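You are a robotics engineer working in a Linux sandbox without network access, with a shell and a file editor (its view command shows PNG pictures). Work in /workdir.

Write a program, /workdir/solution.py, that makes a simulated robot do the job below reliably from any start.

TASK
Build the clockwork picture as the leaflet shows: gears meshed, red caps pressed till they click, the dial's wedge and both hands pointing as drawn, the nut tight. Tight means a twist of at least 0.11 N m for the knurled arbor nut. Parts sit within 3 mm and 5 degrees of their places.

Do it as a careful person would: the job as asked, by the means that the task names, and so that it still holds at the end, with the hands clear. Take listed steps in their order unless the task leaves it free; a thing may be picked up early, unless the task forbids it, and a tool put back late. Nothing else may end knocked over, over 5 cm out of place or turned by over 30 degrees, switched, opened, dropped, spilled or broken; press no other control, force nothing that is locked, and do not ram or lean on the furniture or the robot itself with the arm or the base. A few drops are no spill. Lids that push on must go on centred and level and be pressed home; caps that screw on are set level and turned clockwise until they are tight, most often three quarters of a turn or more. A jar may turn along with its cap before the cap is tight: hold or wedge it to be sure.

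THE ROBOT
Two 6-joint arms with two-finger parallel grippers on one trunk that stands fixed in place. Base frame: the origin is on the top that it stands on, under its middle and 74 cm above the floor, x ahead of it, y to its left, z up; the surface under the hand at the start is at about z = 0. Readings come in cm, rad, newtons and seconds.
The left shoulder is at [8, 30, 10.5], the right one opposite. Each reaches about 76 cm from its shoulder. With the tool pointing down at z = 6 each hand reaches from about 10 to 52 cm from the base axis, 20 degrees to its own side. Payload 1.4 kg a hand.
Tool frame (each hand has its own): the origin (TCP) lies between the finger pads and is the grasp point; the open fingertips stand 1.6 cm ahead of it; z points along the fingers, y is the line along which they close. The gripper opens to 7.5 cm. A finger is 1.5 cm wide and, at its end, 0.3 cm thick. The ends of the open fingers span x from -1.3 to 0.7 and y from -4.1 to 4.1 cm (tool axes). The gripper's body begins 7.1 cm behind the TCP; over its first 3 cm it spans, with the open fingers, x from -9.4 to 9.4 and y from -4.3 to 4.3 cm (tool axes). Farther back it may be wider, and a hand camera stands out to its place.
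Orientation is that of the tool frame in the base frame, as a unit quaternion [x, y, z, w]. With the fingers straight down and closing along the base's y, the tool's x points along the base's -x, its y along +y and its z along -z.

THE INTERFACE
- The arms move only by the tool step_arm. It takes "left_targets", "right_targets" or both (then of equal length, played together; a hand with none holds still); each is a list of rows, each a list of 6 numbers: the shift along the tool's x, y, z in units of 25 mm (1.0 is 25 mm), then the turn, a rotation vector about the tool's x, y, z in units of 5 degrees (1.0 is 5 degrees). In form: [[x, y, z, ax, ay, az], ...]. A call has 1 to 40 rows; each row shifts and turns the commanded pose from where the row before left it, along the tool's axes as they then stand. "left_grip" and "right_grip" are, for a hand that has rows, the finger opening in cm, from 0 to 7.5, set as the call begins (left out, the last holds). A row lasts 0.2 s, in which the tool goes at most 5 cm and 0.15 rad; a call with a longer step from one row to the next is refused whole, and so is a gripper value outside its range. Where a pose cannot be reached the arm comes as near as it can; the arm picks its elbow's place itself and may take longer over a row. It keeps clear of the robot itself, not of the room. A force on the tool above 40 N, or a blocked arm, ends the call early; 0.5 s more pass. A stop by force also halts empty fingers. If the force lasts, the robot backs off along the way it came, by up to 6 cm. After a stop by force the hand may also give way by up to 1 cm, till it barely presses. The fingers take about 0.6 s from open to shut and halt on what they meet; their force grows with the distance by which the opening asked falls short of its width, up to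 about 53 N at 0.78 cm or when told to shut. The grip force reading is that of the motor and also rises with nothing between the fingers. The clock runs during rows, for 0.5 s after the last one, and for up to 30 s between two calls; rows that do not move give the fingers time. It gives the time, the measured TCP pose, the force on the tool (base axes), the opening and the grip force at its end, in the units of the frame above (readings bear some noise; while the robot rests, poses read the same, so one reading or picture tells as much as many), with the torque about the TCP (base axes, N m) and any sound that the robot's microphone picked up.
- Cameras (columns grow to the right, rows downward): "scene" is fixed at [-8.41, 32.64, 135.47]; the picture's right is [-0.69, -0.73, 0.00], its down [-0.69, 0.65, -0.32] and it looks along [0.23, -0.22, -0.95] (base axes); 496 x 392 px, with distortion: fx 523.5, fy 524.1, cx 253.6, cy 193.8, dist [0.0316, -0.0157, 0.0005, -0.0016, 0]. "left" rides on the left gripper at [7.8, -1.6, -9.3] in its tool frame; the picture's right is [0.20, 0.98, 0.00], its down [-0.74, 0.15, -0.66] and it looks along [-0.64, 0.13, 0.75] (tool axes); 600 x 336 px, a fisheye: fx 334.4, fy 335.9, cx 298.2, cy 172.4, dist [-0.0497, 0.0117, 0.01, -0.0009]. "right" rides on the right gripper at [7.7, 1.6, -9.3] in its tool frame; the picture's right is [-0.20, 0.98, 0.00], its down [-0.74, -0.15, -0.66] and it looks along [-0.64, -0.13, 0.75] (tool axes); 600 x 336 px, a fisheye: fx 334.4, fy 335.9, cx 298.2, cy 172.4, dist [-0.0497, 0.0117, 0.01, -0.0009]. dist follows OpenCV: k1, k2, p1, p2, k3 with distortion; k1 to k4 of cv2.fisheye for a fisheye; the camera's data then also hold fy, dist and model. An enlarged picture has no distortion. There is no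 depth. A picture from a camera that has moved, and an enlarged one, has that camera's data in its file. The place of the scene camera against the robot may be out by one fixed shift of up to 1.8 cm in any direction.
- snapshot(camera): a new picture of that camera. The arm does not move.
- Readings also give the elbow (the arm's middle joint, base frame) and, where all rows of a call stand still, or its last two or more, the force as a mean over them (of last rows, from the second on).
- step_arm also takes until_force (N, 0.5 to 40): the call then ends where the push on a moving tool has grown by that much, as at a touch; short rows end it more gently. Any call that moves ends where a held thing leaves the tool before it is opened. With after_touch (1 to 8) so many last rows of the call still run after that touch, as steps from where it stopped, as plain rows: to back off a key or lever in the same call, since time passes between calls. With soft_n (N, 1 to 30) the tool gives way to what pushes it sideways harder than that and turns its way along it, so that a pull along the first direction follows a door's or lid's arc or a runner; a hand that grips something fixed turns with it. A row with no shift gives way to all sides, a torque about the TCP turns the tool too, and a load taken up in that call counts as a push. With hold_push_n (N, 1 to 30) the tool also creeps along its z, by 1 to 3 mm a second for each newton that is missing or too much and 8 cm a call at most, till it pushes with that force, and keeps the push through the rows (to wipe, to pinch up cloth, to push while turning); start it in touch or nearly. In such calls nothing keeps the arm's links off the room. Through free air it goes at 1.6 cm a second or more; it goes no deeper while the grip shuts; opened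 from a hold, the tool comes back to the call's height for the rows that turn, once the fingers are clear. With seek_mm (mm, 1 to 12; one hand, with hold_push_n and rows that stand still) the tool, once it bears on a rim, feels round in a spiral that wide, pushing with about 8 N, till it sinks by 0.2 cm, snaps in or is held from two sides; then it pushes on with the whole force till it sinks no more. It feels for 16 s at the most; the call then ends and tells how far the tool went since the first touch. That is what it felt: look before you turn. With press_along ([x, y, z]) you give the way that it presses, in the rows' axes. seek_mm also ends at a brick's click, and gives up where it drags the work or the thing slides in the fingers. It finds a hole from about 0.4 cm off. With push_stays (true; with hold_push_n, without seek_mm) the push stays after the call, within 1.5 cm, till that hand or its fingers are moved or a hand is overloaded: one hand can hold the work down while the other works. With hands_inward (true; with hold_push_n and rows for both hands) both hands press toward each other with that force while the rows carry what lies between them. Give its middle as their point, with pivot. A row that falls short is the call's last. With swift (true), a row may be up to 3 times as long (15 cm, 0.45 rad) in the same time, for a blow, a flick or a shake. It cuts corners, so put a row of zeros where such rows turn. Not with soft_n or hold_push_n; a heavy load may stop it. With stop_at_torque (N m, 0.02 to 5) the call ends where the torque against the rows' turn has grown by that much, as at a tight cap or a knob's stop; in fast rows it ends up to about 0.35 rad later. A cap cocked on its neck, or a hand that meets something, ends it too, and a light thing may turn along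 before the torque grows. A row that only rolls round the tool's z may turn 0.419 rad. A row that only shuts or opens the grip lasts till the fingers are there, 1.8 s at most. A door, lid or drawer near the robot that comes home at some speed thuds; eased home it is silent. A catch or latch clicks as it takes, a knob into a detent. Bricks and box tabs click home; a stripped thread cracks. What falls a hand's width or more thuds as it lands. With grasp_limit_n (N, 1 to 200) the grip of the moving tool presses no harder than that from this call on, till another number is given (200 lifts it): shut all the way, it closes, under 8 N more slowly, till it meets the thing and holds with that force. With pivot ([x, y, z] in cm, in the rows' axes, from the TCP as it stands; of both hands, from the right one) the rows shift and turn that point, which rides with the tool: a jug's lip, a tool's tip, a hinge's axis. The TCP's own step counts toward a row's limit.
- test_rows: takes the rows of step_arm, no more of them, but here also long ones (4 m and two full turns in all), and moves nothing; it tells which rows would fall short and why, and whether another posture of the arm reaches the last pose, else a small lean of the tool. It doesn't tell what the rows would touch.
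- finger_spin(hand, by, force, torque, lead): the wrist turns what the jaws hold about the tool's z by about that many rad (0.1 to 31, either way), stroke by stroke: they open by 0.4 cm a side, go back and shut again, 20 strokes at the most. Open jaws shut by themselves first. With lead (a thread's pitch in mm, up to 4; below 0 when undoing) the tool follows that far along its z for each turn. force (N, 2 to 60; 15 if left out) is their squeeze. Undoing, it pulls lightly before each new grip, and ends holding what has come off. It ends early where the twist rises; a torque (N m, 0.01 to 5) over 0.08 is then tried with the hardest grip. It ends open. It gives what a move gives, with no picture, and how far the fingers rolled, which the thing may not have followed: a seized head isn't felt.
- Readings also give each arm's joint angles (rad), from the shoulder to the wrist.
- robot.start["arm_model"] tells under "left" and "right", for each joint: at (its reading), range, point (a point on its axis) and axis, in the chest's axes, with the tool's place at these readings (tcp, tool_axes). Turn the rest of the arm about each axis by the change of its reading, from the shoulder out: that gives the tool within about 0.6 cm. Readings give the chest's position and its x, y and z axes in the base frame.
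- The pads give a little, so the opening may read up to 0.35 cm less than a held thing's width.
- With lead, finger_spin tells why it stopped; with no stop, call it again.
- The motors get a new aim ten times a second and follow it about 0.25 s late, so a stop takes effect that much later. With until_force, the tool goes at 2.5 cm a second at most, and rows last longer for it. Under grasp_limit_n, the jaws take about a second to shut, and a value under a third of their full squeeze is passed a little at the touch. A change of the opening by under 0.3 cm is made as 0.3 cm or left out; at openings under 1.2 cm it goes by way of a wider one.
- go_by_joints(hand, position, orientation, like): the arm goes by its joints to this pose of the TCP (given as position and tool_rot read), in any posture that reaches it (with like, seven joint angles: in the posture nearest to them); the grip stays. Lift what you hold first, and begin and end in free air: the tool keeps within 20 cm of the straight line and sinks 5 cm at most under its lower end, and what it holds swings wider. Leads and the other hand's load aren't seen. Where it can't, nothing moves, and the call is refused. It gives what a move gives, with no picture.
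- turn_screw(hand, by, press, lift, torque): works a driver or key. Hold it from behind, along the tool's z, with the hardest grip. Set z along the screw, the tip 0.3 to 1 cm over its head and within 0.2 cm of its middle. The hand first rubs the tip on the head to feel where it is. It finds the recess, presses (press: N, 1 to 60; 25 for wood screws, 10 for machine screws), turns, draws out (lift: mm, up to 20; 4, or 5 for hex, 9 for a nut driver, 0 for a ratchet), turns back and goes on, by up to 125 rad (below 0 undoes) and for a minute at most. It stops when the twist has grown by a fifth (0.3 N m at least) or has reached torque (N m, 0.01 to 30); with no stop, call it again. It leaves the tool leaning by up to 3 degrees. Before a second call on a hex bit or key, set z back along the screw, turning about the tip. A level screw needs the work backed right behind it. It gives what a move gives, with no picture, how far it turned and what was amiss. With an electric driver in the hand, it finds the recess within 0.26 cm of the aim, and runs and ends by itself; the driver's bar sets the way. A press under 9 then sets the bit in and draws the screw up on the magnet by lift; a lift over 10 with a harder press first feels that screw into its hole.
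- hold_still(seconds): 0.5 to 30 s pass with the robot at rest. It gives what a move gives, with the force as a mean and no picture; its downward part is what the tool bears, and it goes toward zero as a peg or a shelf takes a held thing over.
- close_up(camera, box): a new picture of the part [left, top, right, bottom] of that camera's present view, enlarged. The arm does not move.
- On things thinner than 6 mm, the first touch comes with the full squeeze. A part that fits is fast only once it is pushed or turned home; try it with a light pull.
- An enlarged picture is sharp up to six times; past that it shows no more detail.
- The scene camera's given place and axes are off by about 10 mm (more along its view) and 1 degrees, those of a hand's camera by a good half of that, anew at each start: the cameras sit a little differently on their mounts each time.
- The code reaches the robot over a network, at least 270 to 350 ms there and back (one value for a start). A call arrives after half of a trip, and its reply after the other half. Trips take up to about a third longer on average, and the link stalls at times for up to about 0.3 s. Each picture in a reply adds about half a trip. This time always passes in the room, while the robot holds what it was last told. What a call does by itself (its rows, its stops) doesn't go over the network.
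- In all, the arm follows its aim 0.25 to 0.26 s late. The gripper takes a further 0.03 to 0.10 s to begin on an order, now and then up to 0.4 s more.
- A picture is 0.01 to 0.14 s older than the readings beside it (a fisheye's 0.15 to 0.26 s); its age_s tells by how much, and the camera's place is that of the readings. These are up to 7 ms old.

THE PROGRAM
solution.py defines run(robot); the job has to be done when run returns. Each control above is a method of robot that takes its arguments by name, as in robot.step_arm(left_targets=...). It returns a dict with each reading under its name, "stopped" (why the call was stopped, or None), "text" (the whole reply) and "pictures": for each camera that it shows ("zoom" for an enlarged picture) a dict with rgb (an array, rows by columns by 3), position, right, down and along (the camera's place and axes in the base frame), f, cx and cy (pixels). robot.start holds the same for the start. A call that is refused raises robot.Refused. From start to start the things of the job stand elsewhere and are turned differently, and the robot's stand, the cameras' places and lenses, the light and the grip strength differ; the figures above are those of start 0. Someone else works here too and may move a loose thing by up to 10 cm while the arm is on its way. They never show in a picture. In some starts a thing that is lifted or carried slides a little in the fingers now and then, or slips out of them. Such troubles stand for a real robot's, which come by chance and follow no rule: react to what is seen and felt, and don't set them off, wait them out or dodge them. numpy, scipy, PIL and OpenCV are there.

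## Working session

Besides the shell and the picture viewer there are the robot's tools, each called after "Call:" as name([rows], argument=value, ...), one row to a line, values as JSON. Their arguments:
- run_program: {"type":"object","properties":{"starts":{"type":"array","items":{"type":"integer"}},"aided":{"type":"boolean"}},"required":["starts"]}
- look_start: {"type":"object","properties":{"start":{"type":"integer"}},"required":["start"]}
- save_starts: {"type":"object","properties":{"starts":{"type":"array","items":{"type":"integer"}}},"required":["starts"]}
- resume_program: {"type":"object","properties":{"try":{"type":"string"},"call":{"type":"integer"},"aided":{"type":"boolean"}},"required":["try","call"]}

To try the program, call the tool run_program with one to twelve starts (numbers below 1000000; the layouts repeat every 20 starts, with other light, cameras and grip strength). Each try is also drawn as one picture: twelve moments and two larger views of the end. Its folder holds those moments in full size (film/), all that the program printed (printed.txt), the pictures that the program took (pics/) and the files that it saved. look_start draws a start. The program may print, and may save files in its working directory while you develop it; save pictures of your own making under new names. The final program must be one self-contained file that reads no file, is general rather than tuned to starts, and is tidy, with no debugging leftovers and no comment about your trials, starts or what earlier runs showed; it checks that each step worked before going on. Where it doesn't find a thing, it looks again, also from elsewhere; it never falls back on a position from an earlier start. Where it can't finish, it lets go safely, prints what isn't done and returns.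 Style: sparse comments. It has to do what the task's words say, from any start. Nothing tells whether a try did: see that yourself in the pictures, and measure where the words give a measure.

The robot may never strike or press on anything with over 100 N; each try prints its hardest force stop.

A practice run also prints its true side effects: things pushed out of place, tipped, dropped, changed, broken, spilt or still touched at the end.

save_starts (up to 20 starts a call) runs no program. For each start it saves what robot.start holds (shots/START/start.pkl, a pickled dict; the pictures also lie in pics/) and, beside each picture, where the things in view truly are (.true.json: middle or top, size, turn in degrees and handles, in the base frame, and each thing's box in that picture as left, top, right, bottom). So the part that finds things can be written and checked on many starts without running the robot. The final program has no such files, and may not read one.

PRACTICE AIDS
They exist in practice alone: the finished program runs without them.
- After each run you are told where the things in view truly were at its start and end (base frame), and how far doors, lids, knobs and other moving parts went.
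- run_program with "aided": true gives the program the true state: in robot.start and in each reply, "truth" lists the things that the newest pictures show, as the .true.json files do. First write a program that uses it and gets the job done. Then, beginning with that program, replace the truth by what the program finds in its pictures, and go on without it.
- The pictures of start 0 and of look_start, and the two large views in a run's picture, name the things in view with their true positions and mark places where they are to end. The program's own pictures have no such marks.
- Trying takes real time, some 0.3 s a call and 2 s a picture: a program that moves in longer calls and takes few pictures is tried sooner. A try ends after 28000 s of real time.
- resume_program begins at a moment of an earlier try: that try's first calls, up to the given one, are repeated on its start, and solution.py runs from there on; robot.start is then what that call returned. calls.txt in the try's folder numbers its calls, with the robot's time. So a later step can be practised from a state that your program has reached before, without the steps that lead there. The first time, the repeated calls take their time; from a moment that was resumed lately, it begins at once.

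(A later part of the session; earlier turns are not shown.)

```bash
cd /workdir && cat src/search.py src/bench.py
```

```text
from arm import *

CELL = 0.125


def ramp(x, low, high):
    return np.clip((x - low) / (high - low), 0, 1)


def disc(radius):
    n = int(radius / CELL)
    return (np.hypot(*np.mgrid[-n:n + 1, -n:n + 1]) <= radius / CELL).astype(np.float32)


class Overview:
    """A wide picture laid flat on the table, with maps of the colours that mark the parts."""

    def __init__(self, arm, height=1.2):
        self.view, self.eye, self.hidden = arm.picture(WIDE), arm.eye, screen(arm.solids())
        middle, steps = self.eye[:2, 3] + 14 * unit(self.eye[:2, 2]), np.arange(-30, 30, CELL)
        self.grid = np.stack(np.broadcast_arrays(middle[0] + steps[None], middle[1] + steps[:, None], height), -1)
        P = apply(inv(self.eye), self.grid)
        uv = self.view.project(P)
        covered = self.hidden(P[2::4, 2::4].reshape(-1, 3)).reshape(len(steps) // 4, -1)
        covered = cv2.resize(cv2.dilate(covered.astype(np.uint8), np.ones((3, 3), np.uint8)), P.shape[1::-1]) > 0
        self.seen = self.view.inside(uv) & (P[..., 2] > 5) & ~covered
        self.near = self.seen & arm.sees(P) & (norm(P, axis=-1) < 40)
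        rgb = self.view.sample(uv) + 4
        sample = rgb[self.seen][::11]
        warmth = np.log(sample[:, 0] / sample[:, 2])
        grey = (warmth > -0.1) & (sample[:, 1] > 0.6 * np.median(sample[:, 1]))
        grey &= warmth <= np.quantile(warmth[grey], 0.3)
        white = np.median(sample[grey] / sample[grey][:, 1:2], axis=0)
        r, g, b = np.moveaxis(rgb / white ** 0.8, -1, 0)
        small = cv2.resize(np.clip(rgb.max(-1), 0, 255).astype(np.uint8), None, fx=0.25, fy=0.25)
        level = rgb.max(-1) / (cv2.resize(cv2.medianBlur(small, 17), P.shape[1::-1]) + 1.0)
        redness, yellowness = (r - g) / (r + g), (g - b) / (g + b)
        cue = {"red": ramp(redness, 0.25, 0.4) * ramp(-yellowness, -0.3, -0.18),
               "copper": ramp(redness, 0.13, 0.22) * ramp(yellowness, 0.08, 0.18),
               "yellow": ramp(yellowness, 0.27, 0.42) * ramp(-redness, -0.27, -0.2),
               "blue": ramp((b - r) / (b + r), 0.05, 0.2) * ramp((b - g) / (b + g), 0.0, 0.05),
               "green": ramp(-redness, 0.06, 0.14) * ramp(yellowness, -0.06, -0.02)}
        plain = 1 - np.max(list(cue.values()), axis=0)
        cue["dark"] = ramp(-level, -0.68, -0.5) * plain
        gx, gy = (cv2.Sobel(rgb, cv2.CV_32F, a, 1 - a, scale=0.125) for a in (1, 0))
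        tensor = np.dstack([(gx * gx).sum(2), (gy * gy).sum(2), (gx * gy).sum(2)])
        tensor /= tensor[..., :1] + tensor[..., 1:2] + (3 + 0.06 * rgb.mean(2, keepdims=True)) ** 2
        self.edgy = tensor[..., 0] + tensor[..., 1] > 0.35
        xx, yy, xy = np.moveaxis(cv2.GaussianBlur(tensor * self.seen[..., None], (0, 0), 0.6 / CELL), -1, 0)
        busy = (xx + yy) / 2 - np.hypot((xx - yy) / 2, xy)
        cue["busy"] = ramp(busy, 0.015, 0.05)
        cue["pale"] = cue["busy"] * ramp(level, 0.55, 0.7) * plain * ramp(-yellowness, -0.16, -0.08)
        self.cue = {name: (m * self.seen).astype(np.float32) for name, m in cue.items()}

    def spots(self, kind, colour, least):
        """Places that stand out from their surroundings as this kind of part would, the best first."""
        radius = kind.radius if kind.large else kind.width / 2
        inner, near, outer = disc(radius), disc(1.15 * radius + 0.5), disc(1.4 * radius + 1.3)
        outer -= np.pad(near, (len(outer) - len(near)) // 2)
        inner = np.pad(inner, (len(outer) - len(inner)) // 2)
        score = cv2.filter2D(self.cue[colour], -1, inner / inner.sum() - 1.5 * outer / outer.sum())
        peaks = np.argwhere((score > least) & (score >= cv2.dilate(score, np.ones((13, 13), np.uint8))) & self.near)
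        out = []
        for i, j in sorted(peaks, key=lambda ij: -score[tuple(ij)]):
            if all(norm(self.grid[i, j] - p) > 2 * radius for p in out):
                out.append(self.grid[i, j])
        return out

    def floor(self):
        """For each square centimetre in view: how far the surface round it is plain, or -1 if it is cloth."""
        cloth = cv2.blur(self.cue["yellow"] + self.cue["blue"], (9, 9)) > 0.4
        room = cv2.distanceTransform((self.seen & ~self.edgy & ~cloth).astype(np.uint8), cv2.DIST_L2, 3) * CELL
        whole = cv2.distanceTransform(self.seen.astype(np.uint8), cv2.DIST_L2, 3) * CELL > 2
        room, take = np.where(cloth, -1, room)[::4, ::4], (self.near & whole)[::4, ::4]
        return dict(zip(map(tuple, self.grid[::4, ::4][take, :2].round().astype(int).tolist()), room[take]))

    def slate(self):
        """The best fit of the slate, in the camera frame."""
        vote = cv2.resize(1.7 * self.cue["green"] - 0.7 * self.seen.astype(np.float32), None, fx=0.25, fy=0.25,
                          interpolation=cv2.INTER_AREA)
        guesses = []
        for yaw in np.arange(0, np.pi, 6 * DEG):
            stencil = np.zeros((71, 71), np.float32)
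            corners = box(*FACE) @ rot_z(yaw)[:2, :2].T / (4 * CELL) + 35
            cv2.fillPoly(stencil, [np.round(corners * 16).astype(np.int32)], 1, shift=4)
            score = cv2.filter2D(vote, -1, stencil / stencil.sum(), borderType=cv2.BORDER_CONSTANT)
            i, j = np.unravel_index(score.argmax(), score.shape)
            guesses.append((score[i, j], frame(rot_z(yaw), [*self.grid[4 * i + 2, 4 * j + 2, :2], SLATE_TOP])))
        best = Fit(np.eye(4))
        for score, guess in sorted(guesses, key=lambda g: -g[0])[:6]:
            if score > 0.25 and best.score < 0.6:
                T = inv(self.eye) @ guess
                prior = T, np.diag([1, 1, 1, 300, 300, 300])
                T = fit([self.view], SLATE_BORDER, T, (40, 30, 16, 8, 4), self.hidden, prior).T
                for turn in (0, np.pi):
                    found = fit([self.view], SLATE, T @ frame(rot_z(turn)), (4, 3, 2), self.hidden, limit=900)
                    best = max(best, found, key=lambda f: f.score)
        return best


def postures(kind):
    """The ways that a part may lie, as groups of rotations, the likeliest group first."""
    def leaning(tilt, n):
        return [rot([*axis, 0]) for axis in ring(tilt * DEG, n)]

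    if kind is CAP:
        return [[np.eye(3), DOWN] + leaning(22, 6) + leaning(90, 36) + leaning(150, 12)]
    step = 15 * DEG if kind.period > np.pi and kind is not DIAL else min(0.26 / kind.radius, kind.period / 3)
    yaws = [rot_z(a) for a in np.arange(0, kind.period, step)]
    tilts = [leaning(9, 6), leaning(17, 10)] if kind.large else [leaning(17, 6), leaning(32, 10)]
    return [[tilt @ yaw for tilt in group for yaw in yaws] for group in [[np.eye(3)]] + tilts]


def refine(view, kind, seeds, hidden, keep, prior=None):
    pixel = view.f / seeds[0].T[2, 3]
    reaches = np.maximum(pixel * np.array([0.16, 0.1, 0.06, 0.04, 0.04 if kind is CAP else 0.025]), [4, 3, 3, 2, 2])
    seeds = sorted(seeds, key=lambda f: -f.score)[:keep]
    return max((fit([view], kind.shape, seed.T, reaches, hidden, prior) for seed in seeds), key=lambda f: f.score)


def locate(view, kind, eye, middle, radius, hidden, sure=0.62):
    """The best fit, in the camera frame, of a part that lies anyhow near the given point."""
    P = apply(inv(eye), middle)
    edges, best = view.edge_map(P[2]), Fit(frame(p=P))
    depths = (-0.9, 0, 0.9) if kind.large and kind is not DIAL else (0,)
    for group in postures(kind):
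        seeds = [edges.search(kind.shape, frame(R, P + d * unit(P) - R[:, 2] * kind.height / 2), radius, hidden)
                 for R in eye[:3, :3].T @ np.array(group) for d in depths]
        found = refine(view, kind, seeds, hidden, 12 if kind is CAP else 4)
        if abs((eye @ found.T)[2, 3] - middle[2]) < 3:
            best = max(best, found, key=lambda f: f.score)
        if best.score > sure:
            break
    return best


def track(view, kind, T, radius, hidden, prior=None):
    """The best fit of a part that lies nearly at the pose T of the camera frame."""
    edges = view.edge_map(T[2, 3])
    seeds = [edges.search(kind.shape, shifted(T, d * unit(T[:3, 3])), radius, hidden) for d in (-0.3, 0, 0.3)]
    return max(refine(view, kind, seeds, hidden, 1, prior), refine(view, kind, [Fit(T)], hidden, 1, prior),
               key=lambda f: f.score)
from search import *

GOOD = 0.55
CARRY_HEIGHT, EMPTY_HEIGHT = 8.6, 10.5
WALL_DISTANCE = 64.0
AHEAD = np.array([29.0, 0.0, 0.0])
SLATE_BOX = [110, 10, 490, 250]


class Part:
    def __init__(self, kind, pose):
        self.kind, self.pose = kind, pose
        self.in_hand = None

    @property
    def middle(self):
        return apply(self.pose, [0, 0, self.kind.height / 2])

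    @property
    def tilt(self):
        return angle(self.pose[:3, 2], UP)


class Bench:
    """What is known of the table: the slate, the loose parts, the fitted parts and the free places."""

    def __init__(self, robot):
        self.left, self.right = self.arms = Arm(robot, "left"), Arm(robot, "right")
        self.slate = None
        self.loose, self.fitted, self.floor = [], [], {}
        self.doubt = np.diag([(1.3 * DEG) ** 2] * 12 + [0.0] * 3)

    def learn(self, arm, seen):
        """A Kalman step on the joints' offsets and the slate's place, from the slate as a camera sees it."""
        found = arm.eye @ seen
        if self.slate is None or gap(found, self.slate)[0] > 1.5 or gap(found, self.slate)[1] > 8 * DEG:
            self.slate = frame(rot_z(heading(found[:3, 0])), [*found[:2, 3], SLATE_TOP])
            self.doubt[12:, 12:] += np.diag([9, 9, 0.02])
        self.doubt += np.diag([(0.05 * DEG) ** 2] * 12 + [1e-3, 1e-3, 1e-6])
        state = np.r_[self.left.offsets, self.right.offsets, self.slate[:2, 3], heading(self.slate[:3, 0])]
        first = 6 * self.arms.index(arm)

        def miss(x):
            sighted = frame(rot_z(x[14]), [*x[12:14], SLATE_TOP]) @ inv(arm.mount @ seen)
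            modelled = arm.corrected(x[first:first + 6])
            return np.r_[sighted[:3, 3] - modelled[:3, 3], rotvec(sighted[:3, :3] @ modelled[:3, :3].T)]

        error = miss(state)
        J = np.array([miss(state + step) - error for step in 1e-4 * np.eye(15)]).T / 1e-4
        gain = self.doubt @ J.T @ np.linalg.inv(J @ self.doubt @ J.T + np.diag([0.2] * 3 + [0.5 * DEG] * 3) ** 2)
        state -= gain @ error
        self.doubt -= gain @ J @ self.doubt
        log("learn", arm.side, error[:3], error[3:] / DEG, "->", miss(state)[:3], miss(state)[3:] / DEG, state[first:first + 6] / DEG, state[12:14], state[14] / DEG)
        self.slate = frame(rot_z(state[14]), [*state[12:14], SLATE_TOP])
        for each, offsets in zip(self.arms, (state[:6], state[6:12])):
            each.offsets, each.tool = offsets, each.corrected(offsets)

    def cover(self, arm, slate):
        """What hides the slate, which is given in the camera frame."""
        poses = [(slate @ p.pose, p) for p in self.fitted] + [(inv(arm.eye) @ p.pose, p) for p in self.loose]
        return screen(arm.solids() + [(T, piece) for T, p in poses if norm(T[:3, 3]) < 35 for piece in p.kind.solids])

    def cover_of(self, arm, part, slate=None):
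        """What hides a part: the gripper, and on the slate the posts and the parts above it."""
        if slate is None:
            return screen(arm.solids(False))
        T, level = inv(arm.eye) @ slate, (inv(slate) @ part.pose)[2, 3]
        above = [(T @ p.pose, piece) for p in self.fitted if p.pose[2, 3] > level + 0.4 for piece in p.kind.solids]
        return screen(arm.solids(False) + above + [(T, piece) for piece in POSTS if part.kind is not CAP])

    def sight(self, arm, last=None):
        """The slate's pose as this arm's camera has it from where it is."""
        view = arm.picture(SLATE_BOX)
        T = inv(arm.eye) @ (self.slate if last is None else last)
        hidden = self.cover(arm, T)
        found = fit([view], SLATE, T, (5, 3, 2, 2), hidden, limit=900)
        if last is None or found.score < 0.7:
            seeds = [view.edge_map(T[2, 3]).search(SLATE, shifted(T, [0, 0, d]), 2, hidden) for d in (-0.5, 0, 0.5)]
            for seed in sorted(seeds, key=lambda f: -f.score)[:2]:
                other = fit([view], SLATE, seed.T, (9, 6, 4, 3, 2, 2), self.cover(arm, seed.T), limit=900)
                found = max(found, other, key=lambda f: f.score)
        log("sight", found.score, found.count, gap(found.T, T)[0])
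        if found.score < GOOD or found.count < 40:
            found = Overview(arm).slate()
            log("sight wide", found.score, found.count)
            if found.score < 0.5 or found.count < 40:
                raise Setback("the slate is not where it was")
            last = None
        if last is None:
            self.learn(arm, found.T)
        return arm.eye @ found.T

    def stand_back(self, arm, height=13.0):
        way = 1 if arm is self.left else -1
        if abs(arm.chain.polar(arm.tool)[1] - way * 0.3) > 0.1 or arm.tool[2, 3] < height - 1:
            arm.travel(arm.chain.pose(21, way * 0.3, height), height=EMPTY_HEIGHT)

    def make_way(self, arm):
        self.stand_back(self.right if arm is self.left else self.left)

    def find_slate(self, arm):
        """Looks at the slate from several sides, which also shows how the arm's joints are out."""
        way, sightings = 1 if arm is self.left else -1, 0
        self.make_way(arm)
        for short, azimuth, height, roll in ((14, 7, 16, 0), (9, 27, 12, -70), (11, -10, 12, 45),
                                             (16, -13, 16, 0), (16, 32, 16, 0), (16, 67, 16, 0)):
            aim = (AHEAD if self.slate is None else self.slate[:3, 3]) - arm.chain.base
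            T = arm.chain.pose(np.clip(norm(aim[:2]) - short, 20, 36), heading(aim) + way * azimuth * DEG, height,
                               way * roll * DEG)
            arm.travel(arm.raised(T, height), height=EMPTY_HEIGHT, grip=0 if arm.measured else 7.5)
            if not arm.measured:
                arm.measured = arm.find_fingers()
                arm.grip(0)
            picture = Overview(arm)
            found = picture.slate()
            log("slate", found.score, found.count)
            if arm.measured and found.score > 0.5 and found.count > 120:
                self.learn(arm, found.T)
                sightings += 1
            if sightings == 3:
                return
        if not sightings:
            raise Setback("the slate was not found")

    def on_slate(self, points, margin=0.0):
        return (np.abs(apply(inv(self.slate), points)[..., :2]) < np.array([13.5, 8.5]) + margin).all(-1)

    def everything(self):
        return self.loose + [Part(p.kind, self.slate @ p.pose) for p in self.fitted]

    def missing(self, kind):
        return sum(p.kind is kind for p in self.loose + self.fitted) < (len(AXLES) if kind is CAP else 1)

    def remember(self, kind, pose):
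        part = Part(kind, pose)
        self.loose = [p for p in self.loose
                      if p.kind is not kind or kind is CAP and norm(p.middle - part.middle) > 1.5] + [part]
        return part

    def is_fitted(self, part):
        return any(p.kind is part.kind and norm(apply(self.slate, p.middle) - part.middle) < 1.2 for p in self.fitted)

    def identify(self, arm, picture, kind, spot):
        """The part of this kind that lies near the spot, if there is one."""
        found = Fit(None)
        if kind.large:
            found = locate(picture.view, kind, picture.eye, spot, 1.5, picture.hidden)
            log("wide", kind.name, spot, found.score, found.count)
            if found.score < 0.37:
                return None
            spot = Part(kind, picture.eye @ found.T).middle
        if found.score < 0.68:
            view = arm.zoom(apply(inv(picture.eye), spot), kind.radius + 1)
            found = locate(view, kind, picture.eye, spot, 0.8, picture.hidden)
        part = Part(kind, picture.eye @ found.T)
        log("scan", kind.name, spot, found.score, found.count, part.pose[:3, 3], part.tilt / DEG)
        return part if found.score > GOOD and found.count > 35 and not self.is_fitted(part) else None

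    def scan(self, arm, kinds, thorough, tried):
        """Takes a wide picture and looks closely at each place where one of these parts may lie."""
        picture = Overview(arm)
        self.floor.update(picture.floor())
        eye = picture.eye[:3, 3]
        proposals = [(kind, spot) for kind in kinds for spot in picture.spots(
            kind, kind.colour, 0.25 if thorough else 0.4 if kind.large else 0.55)[:8 if kind is CAP else 4]]
        proposals += [(kind, spot) for kind in kinds if thorough or kind.large
                      for spot in picture.spots(kind, "busy", 0.35)[:6]]
        for kind, spot in proposals:
            if self.on_slate(spot, -0.5):
                spot = eye + (spot - eye) * (eye[2] - 2.5) / (eye[2] - spot[2])
            known = any(norm((p.middle - spot)[:2]) < (p.kind.radius if p.kind.large and not (
                kind is CAP and self.on_slate(spot)) else 1.3) for p in self.everything())
            distance = min(norm(spot - a.chain.base) for a in self.arms)
            if known or not (self.missing(kind) or kind is CAP) or not 11 < distance < 54 or norm(spot) < 10:
                continue
            if self.on_slate(spot) and not thorough or sum(k is kind and norm(p - spot) < 1.5 for k, p in tried) > 1:
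                continue
            part = self.identify(arm, picture, kind, spot)
            if part:
                self.remember(kind, part.pose)
            elif not picture.hidden(apply(inv(picture.eye), spot + ring(kind.radius, 6) @ np.eye(2, 3))).any():
                tried.append((kind, spot))

    @property
    def wall(self):
        """The y beyond which the room's side wall may stand."""
        return self.slate[1, 3] - WALL_DISTANCE

    def watch(self, arm, radius, azimuth, roll):
        """Brings the camera over the table, short of the wall."""
        azimuth = max(azimuth, np.arcsin(np.clip((self.wall + 12 - arm.chain.base[1]) / radius, -1, 1)))
        arm.travel(arm.chain.pose(radius, azimuth, 14, roll), height=EMPTY_HEIGHT, grip=0)

    def survey(self, arm, kinds, roll=90, shift=0, thorough=False):
        way, tried = 1 if arm is self.left else -1, []
        self.make_way(arm)
        for azimuth in np.arange(-55, 70, 28) + shift:
            self.watch(arm, 28 if roll else 24, way * azimuth * DEG, way * roll * DEG)
            self.scan(arm, kinds, thorough, tried)
            if any(p.kind in kinds for p in self.loose) if thorough else azimuth > 0 and not any(map(self.missing, kinds)):
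                return
            if arm.tool[1, 3] < self.wall + 13:
                return

    def hunt(self, kind, near=None):
        """Finds a loose part of this kind: round the place where it was last, then all over the table."""
        def found():
            return [p for p in self.loose if p.kind is kind]

        arms = self.arms if kind in GEARS.values() else self.arms[::-1]
        if near is not None:
            arm = min(self.arms, key=lambda a: norm(near - a.chain.base))
            radius, azimuth, tried = norm((near - arm.chain.base)[:2]), heading(near - arm.chain.base), []
            self.make_way(arm)
            for side in (-1, 1, 0):
                if not found():
                    at = np.clip(radius, 20, 31) if side else np.clip(radius - 7, 16, 25)
                    self.watch(arm, at, azimuth - side * 9 / at, side * 80 * DEG)
                    self.scan(arm, [kind], True, tried)
        for roll, shift in ((90, 12), (0, -5), (-90, 30)):
            for arm in arms:
                if not found():
                    self.survey(arm, [kind], roll, shift, True)
        if not found():
            raise Lost(f"no loose {kind.name} was found")
```

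```bash
cd /workdir && cat src/plan.py; cat stub.py build.py src/devlog.py sm.py tape.py
```

```text
from bench import *

NO_WAY = 1000.0


class Planner:
    """Rates tool poses by reach and by room, and picks grasps and places from many candidates."""

    def __init__(self, bench):
        self.bench, self.failed = bench, []

    def posts(self, but):
        """Everything to keep clear of, as upright cylinders: x, y, radius, top."""
        bench, out = self.bench, [(0, 0, 8, 60)]
        for x, y, _ in (arm.chain.base for arm in bench.arms):
            out += [(x, y, 7, 15), (x, y - 7, 4.2, 2), (x, y + 7, 4.2, 2)]
        for part in bench.everything():
            kind, top = part.kind, part.middle[2] + part.kind.height / 2
            if kind.pointed and not kind.large:
                out += [(*apply(part.pose, [0, y, 0])[:2], 0.5, apply(part.pose, [0, y, 0.2])[2])
                        for y in (1.4, kind.radius - 0.4)]
            if part is not but:
                out.append((*part.middle[:2], kind.width / 2, top))
                if kind.large:
                    out.append((*part.middle[:2], kind.radius, part.pose[2, 3] + 0.6))
        out += [(*apply(bench.slate, [*at, 0])[:2], 0.4, SLATE_TOP + top)
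                for at, top in [(at, PIN_TOP) for at in AXLES.values()] + [(ARBOR, ARBOR_TOP)]
                if but is None or norm(apply(bench.slate, [*at, 0])[:2] - but.middle[:2]) > 0.6]
        parts = np.array(out)
        cloth = np.array([at for at, room in bench.floor.items() if room < 0 and at[0] % 2 + at[1] % 2 == 0] + [(0, 0)])
        cloth = cloth[(norm(cloth[:, None] - parts[:, :2], axis=2) > parts[:, 2] + 2).all(1)]
        depth = (norm(cloth[:, None] - cloth, axis=2) < 3).sum(1)
        return np.vstack([parts, np.c_[cloth, np.ones(len(cloth)), 0.6 * depth][depth > 4]])

    def rate(self, arm, T, opening, lift, but=None):
        """The cost of having the tool at each of the poses T and lift cm behind them."""
        slack = np.minimum(arm.slack(T), arm.slack(T @ frame(p=(0, 0, -lift))))
        camera = norm((T @ arm.mount)[:, :2, 3] - arm.chain.base[:2], axis=1)
        cost = 12 * ramp(-slack, -0.2, 0) ** 2 + 8 * np.maximum(0, 11.5 - camera)
        cost[(slack < 0.025) | (camera < 8) | (norm(T[:, :2, 3] - arm.chain.base[:2], axis=1) < 10.5)] = NO_WAY
        live = np.flatnonzero(cost < NO_WAY)
        y = opening / 2
        fingers = [(x, s * (y + out), z) for z, back, thick in ((TIP, -0.57, 0.3), (0.3, -1.4, 0.55), (-1, -2.2, 0.8))
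                   for x in (0.55, 0, back) for s in (-1, 1) for out in (0, thick)]
        body = [(x, s * 4.3, z) for x in (-9.4, -4, 3, 9.4) for s in (-1, 0, 1) for z in (-7.1, -10.5)]
        body += [(x, s * (y + 3.3), -7) for x in (-7, 0.5) for s in (-1, 1)] + [(-4.2, s * (y + 1), -4) for s in (-1, 1)]
        X = np.einsum("nij,kj->nki", T[live, :3, :3], np.array(fingers + body)) + T[live, None, :3, 3]
        wanted = np.r_[np.full(len(fingers), 0.35), np.full(len(body), 1.5)]
        room = np.where(self.bench.on_slate(X, 0.3), X[..., 2] - SLATE_TOP, 9)
        room[:, :len(fingers)] += 0.2
        room[:, len(fingers):] = np.minimum(room, X[..., 2] - 0.6)[:, len(fingers):]
        for x0, y0, radius, top in self.posts(but):
            if len(live) and norm(T[live, :2, 3] - [x0, y0], axis=1).min() < radius + 16:
                room = np.minimum(room, np.maximum(np.hypot(X[..., 0] - x0, X[..., 1] - y0) - radius,
                                                   X[..., 2] - top + 0.2))
        back = np.maximum(apply(self.bench.slate, box(27, 17) @ np.eye(2, 3))[:, 0].max(), T[live, 0, 3]) + 3
        behind = (X[..., 0] - back[:, None] - 0.33 * X[..., 2]).max(1, initial=0)
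        beside = (self.bench.wall + 2 - X[..., 1]).max(1, initial=0)
        cost[live] += 40 * np.maximum(1 - room / wanted, 0).max(1) + 3 * (behind + beside)
        return cost

    def grasps(self, part):
        """Ways to take a part, as tool poses in its frame, with their costs."""
        kind, up = part.kind, part.pose[2, :3]
        poses, costs = [], []
        for turn in np.arange(0, 360, 30 if kind is NUT else 10) * DEG:
            for lean in np.arange(-180, 180, 10) * DEG if kind is CAP else np.arange(-30, 31, 10) * DEG:
                R = rot_z(turn) @ rot([0, lean, 0]) @ DOWN
                slope, steep = abs(R[:, 1] @ up), -R[:, 2] @ up
                if steep < np.cos(42 * DEG) or part.tilt > 45 * DEG and slope > 0.13:
                    continue
                if part.tilt > 45 * DEG:
                    middle = np.array([0, 0, 0.6])
                    depth = (height_over_ground(kind, up, middle) - 0.25 - 0.57 * abs(R[:, 0] @ up)) / steep
                elif abs(lean) < 31 * DEG:
                    sink = 0 if kind.large else max(0, 1.1 * slope - 0.1)
                    middle, depth = np.array([0, 0, kind.tip + sink + 0.57 * abs(np.sin(lean)) + 0.3 * np.cos(lean)]), 0.3
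                else:
                    continue
                poses.append(frame(R, middle + (min(depth, 0.6) - TIP) * R[:, 2]))
                blade = (4 * (1 - R[1, 0]) + 6 * R[1, 1] ** 2) * (kind in (HOUR, MINUTE))
                costs.append(abs(lean) / DEG + (10 if kind.large else 60) * slope + 8 * np.arccos(min(steep, 1)) + blade)
        return np.array(poses), np.array(costs)

    def seatings(self, arm, kind, seats, hold):
        """The cost of each grasp in hold at each of the seats."""
        T = (self.bench.slate @ seats[None] @ hold[:, None]).reshape(-1, 4, 4)
        target = Part(kind, self.bench.slate @ seats[0])
        lift = (ARBOR_TOP if norm(seats[0, :2, 3] - ARBOR) < 1 else PIN_TOP) + 0.5 - seats[0, 2, 3]
        roll = wrap(np.arctan2(-T[:, 0, 1], T[:, 1, 1]) - heading(target.middle - arm.chain.base))
        cost = self.rate(arm, T, kind.width + 0.8, lift, target) + 2 * np.abs(roll)
        return cost.reshape(len(hold), len(seats))

    def choose(self, part, seats, ready=None):
        """The arm and the grasp for a part, and whether they can take it straight to its seat."""
        poses, base = self.grasps(part)
        lean = np.arccos(np.clip(-poses[:, 2, 2], -1, 1))
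        straight = np.flatnonzero(lean < (1 if part.kind is NUT else 11) * DEG)
        options = []
        for arm in self.bench.arms:
            if norm(part.middle - arm.chain.base) > 58:
                continue
            T = part.pose @ poses
            roll = wrap(np.arctan2(-T[:, 0, 1], T[:, 1, 1]) - heading(part.middle - arm.chain.base))
            cost = base + self.rate(arm, T, opening_for(part.kind), 1.8, part) + np.abs(roll)
            for tried in self.failed:
                if norm(tried[:3, 3] - part.middle) < 4:
                    cost += 30 * np.exp(-(norm(rotvec(T[:, :3, :3] @ tried[:3, :3].T), axis=1) / 0.4) ** 2)
            if ready:
                cost += 5 * norm(rotvec(T[:, :3, :3] @ arm.tool[:3, :3].T), axis=1) if arm is ready else 8
            options.append((cost.min() + 60, arm, poses[cost.argmin()], False))
            usable = straight[cost[straight] < NO_WAY]
            if len(usable):
                usable = usable[np.argsort(cost[usable])[:60 if part.kind.pointed else 5]]
                total = cost[usable] + self.seatings(arm, part.kind, seats, poses[usable]).min(1)
                options.append((total.min(), arm, poses[usable[total.argmin()]], True))
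        cost, arm, hold, direct = min(options, key=lambda o: o[0], default=(NO_WAY, None, None, False))
        log("choose", part.kind.name, [(round(o[0]), o[1].side[0], o[3]) for o in options])
        if cost >= NO_WAY:
            raise Setback(f"the {part.kind.name} is out of reach")
        return arm, hold, direct

    def halfway(self, arm, part, seats):
        """A tool pose that sets the held part down where, and as, it is better to take."""
        bench, kind = self.bench, part.kind
        seat = bench.slate @ seats[0]
        finisher = min(bench.arms, key=lambda a: norm(seat[:3, 3] - a.chain.base))
        need = (kind.radius if kind.large or kind.pointed else 1.2) + 0.8
        spots = np.array([(*at, 0.0) for at, room in bench.floor.items() if room > need]).reshape(-1, 3)
        posts = self.posts(None)
        clear = (norm(spots[:, None, :2] - posts[:, :2], axis=2) - posts[:, 2]).min(1, initial=9)
        keep = (clear > need + 0.5) & (bench.on_slate(spots, -need) | ~bench.on_slate(spots, need + 1.5))
        spots, clear = spots[keep], clear[keep]
        spots[bench.on_slate(spots), 2] = SLATE_TOP
        mine, theirs = (norm((spots - a.chain.base)[:, :2], axis=1) for a in (arm, finisher))
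        slant = angle(part.in_hand[:3, 2], -UP)
        penalty = 0.7 * np.maximum(0, 9 - clear) + 0.05 * norm(spots - part.middle, axis=1)
        penalty += np.maximum(0, bench.wall + 22 - spots[:, 1])
        if slant > 35 * DEG:
            penalty += 1.5 * np.abs(mine - 23)
            leans = [rot([0, a, 0]) for a in np.arange(-40, 41, 5) * DEG]
        else:
            penalty += 2 * (np.maximum(0, np.maximum(mine, theirs) - 34) + np.maximum(0, 20 - np.minimum(mine, theirs)))
            leans = [turn_onto(part.in_hand[:3, 2], -UP)]
        chosen = []
        for k in np.argsort(penalty):
            if len(chosen) < 10 and all(norm(spots[k] - spots[other]) > 3.5 for other in chosen):
                chosen.append(k)
        poses, next_poses, costs = [], [], []
        for k, lean, roll in itertools.product(chosen, leans, np.arange(-110, 111, 10) * DEG):
            level = rot_z(heading(spots[k] - arm.chain.base) + roll) @ DOWN
            rest = level @ lean @ part.in_hand[:3, :3]
            tilt, again = angle(rest[:, 2], UP) / DEG, level
            if tilt < 33:
                cost = 0.3 * tilt + 3 * kind.pointed * abs(wrap(heading(rest[:, 0]) - heading(seat[:3, 0])))
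            elif abs(tilt - 90) < 24:
                cost = 80 + 0.3 * abs(tilt - 90)
                again = level @ rot([0, -32 * DEG * np.sign(rest[:, 2] @ level[:, 0]), 0])
            elif tilt > 170:
                cost = 200
            else:
                continue
            origin = spots[k] + UP * height_over_ground(kind, rest[2], np.zeros(3))
            poses.append(frame(rest, origin) @ inv(part.in_hand))
            next_poses.append(frame(again, spots[k] + UP * 0.8 - again[:, 2] * 1.2))
            costs.append(cost + penalty[k] + 0.5 * abs(roll))
        if poses:
            costs = costs + self.rate(arm, np.array(poses), kind.width + 1, 2.0)
            if slant > 35 * DEG:
                costs += np.minimum(self.rate(arm, np.array(next_poses), kind.width + 1.2, 4.0), 100)
            log("halfway", slant / DEG, len(spots), costs.min(), arm.chain.polar(poses[costs.argmin()]))
            if costs.min() < NO_WAY:
                return poses[costs.argmin()]
        raise Setback(f"there is no free place for the {kind.name}")


def height_over_ground(kind, up, point):
    """How high a point of a part is over the part's lowest point, with up given in the part's frame."""
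    rims = [(0.8, 0), (0.8, 1.1), (0.5, 1.32), (0, 1.4)] if kind is CAP else [(kind.width / 2, 0)]
    return point @ up - min(z * up[2] - r * np.hypot(*up[:2]) for r, z in rims)


def opening_for(kind):
    return min(7.5, kind.width + (1.7 if kind.large else 1.2))
import sys,os; sys.path[:0]=['/workdir','/workdir/src']
from tape import Tape
import devlog
from job import *
def run(robot):
    sys.stdout=open('log.txt','w',buffering=1)
    devlog.robot=robot=Tape(robot)
    mode=int(os.getcwd().split('start')[-1].split('_')[0])//1000
    Job(robot).run({1:KINDS[:5],2:[CAP],3:KINDS[6:],4:[NUT]}.get(mode,KINDS))
import re
order='geo fit parts arm search bench plan job'.split()
out=[]
for m in order:
    s=open(f'/workdir/src/{m}.py').read()
    s=re.sub(r'^from (%s) import \*\n'%'|'.join(order),'',s,flags=re.M)
    s=re.sub(r'^from devlog import.*\n','',s,flags=re.M)
    s=re.sub(r'^ *log\(.*\n','',s,flags=re.M)
    out.append(s.strip('\n'))
print('\n\n\n'.join(out))
import numpy as np, time
robot=None
def fmt(a):
    if isinstance(a,(float,np.floating)): return f'{a:.2f}'
    if isinstance(a,np.ndarray): return '['+' '.join(f'{v:.2f}' for v in a.ravel())+']'
    return str(a)
def log(*a): print(robot.n if robot else '',*map(fmt,a))
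def extra(r):
    return ' | '.join(l[:150] for l in r['text'].split('\n') if not l.startswith(('time:','left_','right_','chest','left joints','right joints','truth','stopped in','hardest','stops so')))[:300]+' t=%.0f'%r['time']
import sys,glob,re
for d in sorted(glob.glob(f'runs/{sys.argv[1]}*')):
    try: L=open(d+'/log.txt').read().split('\n')
    except: continue
    out=[];pe=0
    for l in L:
        n=l.split(' ')[0]
        if '=====' in l: out.append(f'|{l.split("===== ")[1][:3]}@{n}')
        elif 'SETBACK' in l: out.append(f'[{n} '+l.split('SETBACK ')[1].replace('the ','')[:60]+']')
        elif 'FAILED' in l: out.append('FAILED')
        elif 'halfway' in l and (not out or out[-1]!='h'): out.append('h')
        elif 'PECK' in l:
            k=int(re.search(r' (\d+) \[',l).group(1))
            if k>=2:
                if out[-1].startswith('p'): out.pop()
                out.append(f'p{k+1}')
        elif 'leant' in l or "robot's body" in l: out.append(f'<{n} LEANT>')
        elif 'hardest' in l or 'force on the tool went' in l: out.append(f'<{n} FORCE>')
    print(d[5:],' '.join(out))
    p=open(d+'/printed.txt').read().strip()
    if p: print('   ',p[-500:])
import pickle,time,sys,cv2,numpy as np
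def pack(r):
    r=dict(r)
    if 'pictures' in r: r['pictures']={k:{**p,'rgb':cv2.imencode('.png',p['rgb'],[cv2.IMWRITE_PNG_COMPRESSION,1])[1]} for k,p in r['pictures'].items()}
    return r
def unpack(r):
    r=dict(r)
    if 'pictures' in r: r['pictures']={k:{**p,'rgb':cv2.imdecode(p['rgb'],cv2.IMREAD_COLOR)} for k,p in r['pictures'].items()}
    return r
class Tape:
    def __init__(s,robot):
        s.robot=robot; s.start=robot.start; s.Refused=robot.Refused; s.f=open('tape.pkl','wb'); s.n=0; s.last=robot.start; s.truth=robot.start.get('truth')
        pickle.dump(('start',{},pack(s.start)),s.f)
    def __getattr__(s,name):
        def call(**kw):
            try: r=getattr(s.robot,name)(**kw)
            except s.Refused as e:
                pickle.dump((name,kw,{'refused':str(e)}),s.f); s.n+=1; raise
            s.n+=1; s.last=r; s.truth=r.get('truth',s.truth); pickle.dump((name,kw,pack(r)),s.f); s.f.flush(); return r
        return call
def read(run):
    import glob
    out=[]
    with open(glob.glob(f'/workdir/runs/{run}*/tape.pkl')[0] if '_' not in run else f'/workdir/runs/{run}/tape.pkl','rb') as f:
        while True:
            try: out.append(pickle.load(f))
            except (EOFError,pickle.UnpicklingError): return out
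class Done(BaseException): pass
class Replay:
    class Refused(Exception): pass
    def __init__(s,run,stop=10**9):
        s.calls=read(run); s.start=unpack(s.calls[0][2]); s.n=0; s.stop=stop; s.truth=s.start.get('truth'); s.last=s.start
    def __getattr__(s,name):
        def call(**kw):
            s.n+=1
            if s.n>=len(s.calls) or s.n>s.stop: raise Done('end')
            if s.calls[s.n][0]!=name: raise Done(f'diverged at {s.n}: {name} vs {s.calls[s.n][0]}')
            r=s.calls[s.n][2]
            if 'refused' in r: raise s.Refused(r['refused'])
            s.last=r; s.truth=r.get('truth',s.truth); return unpack(r)
        return call
```

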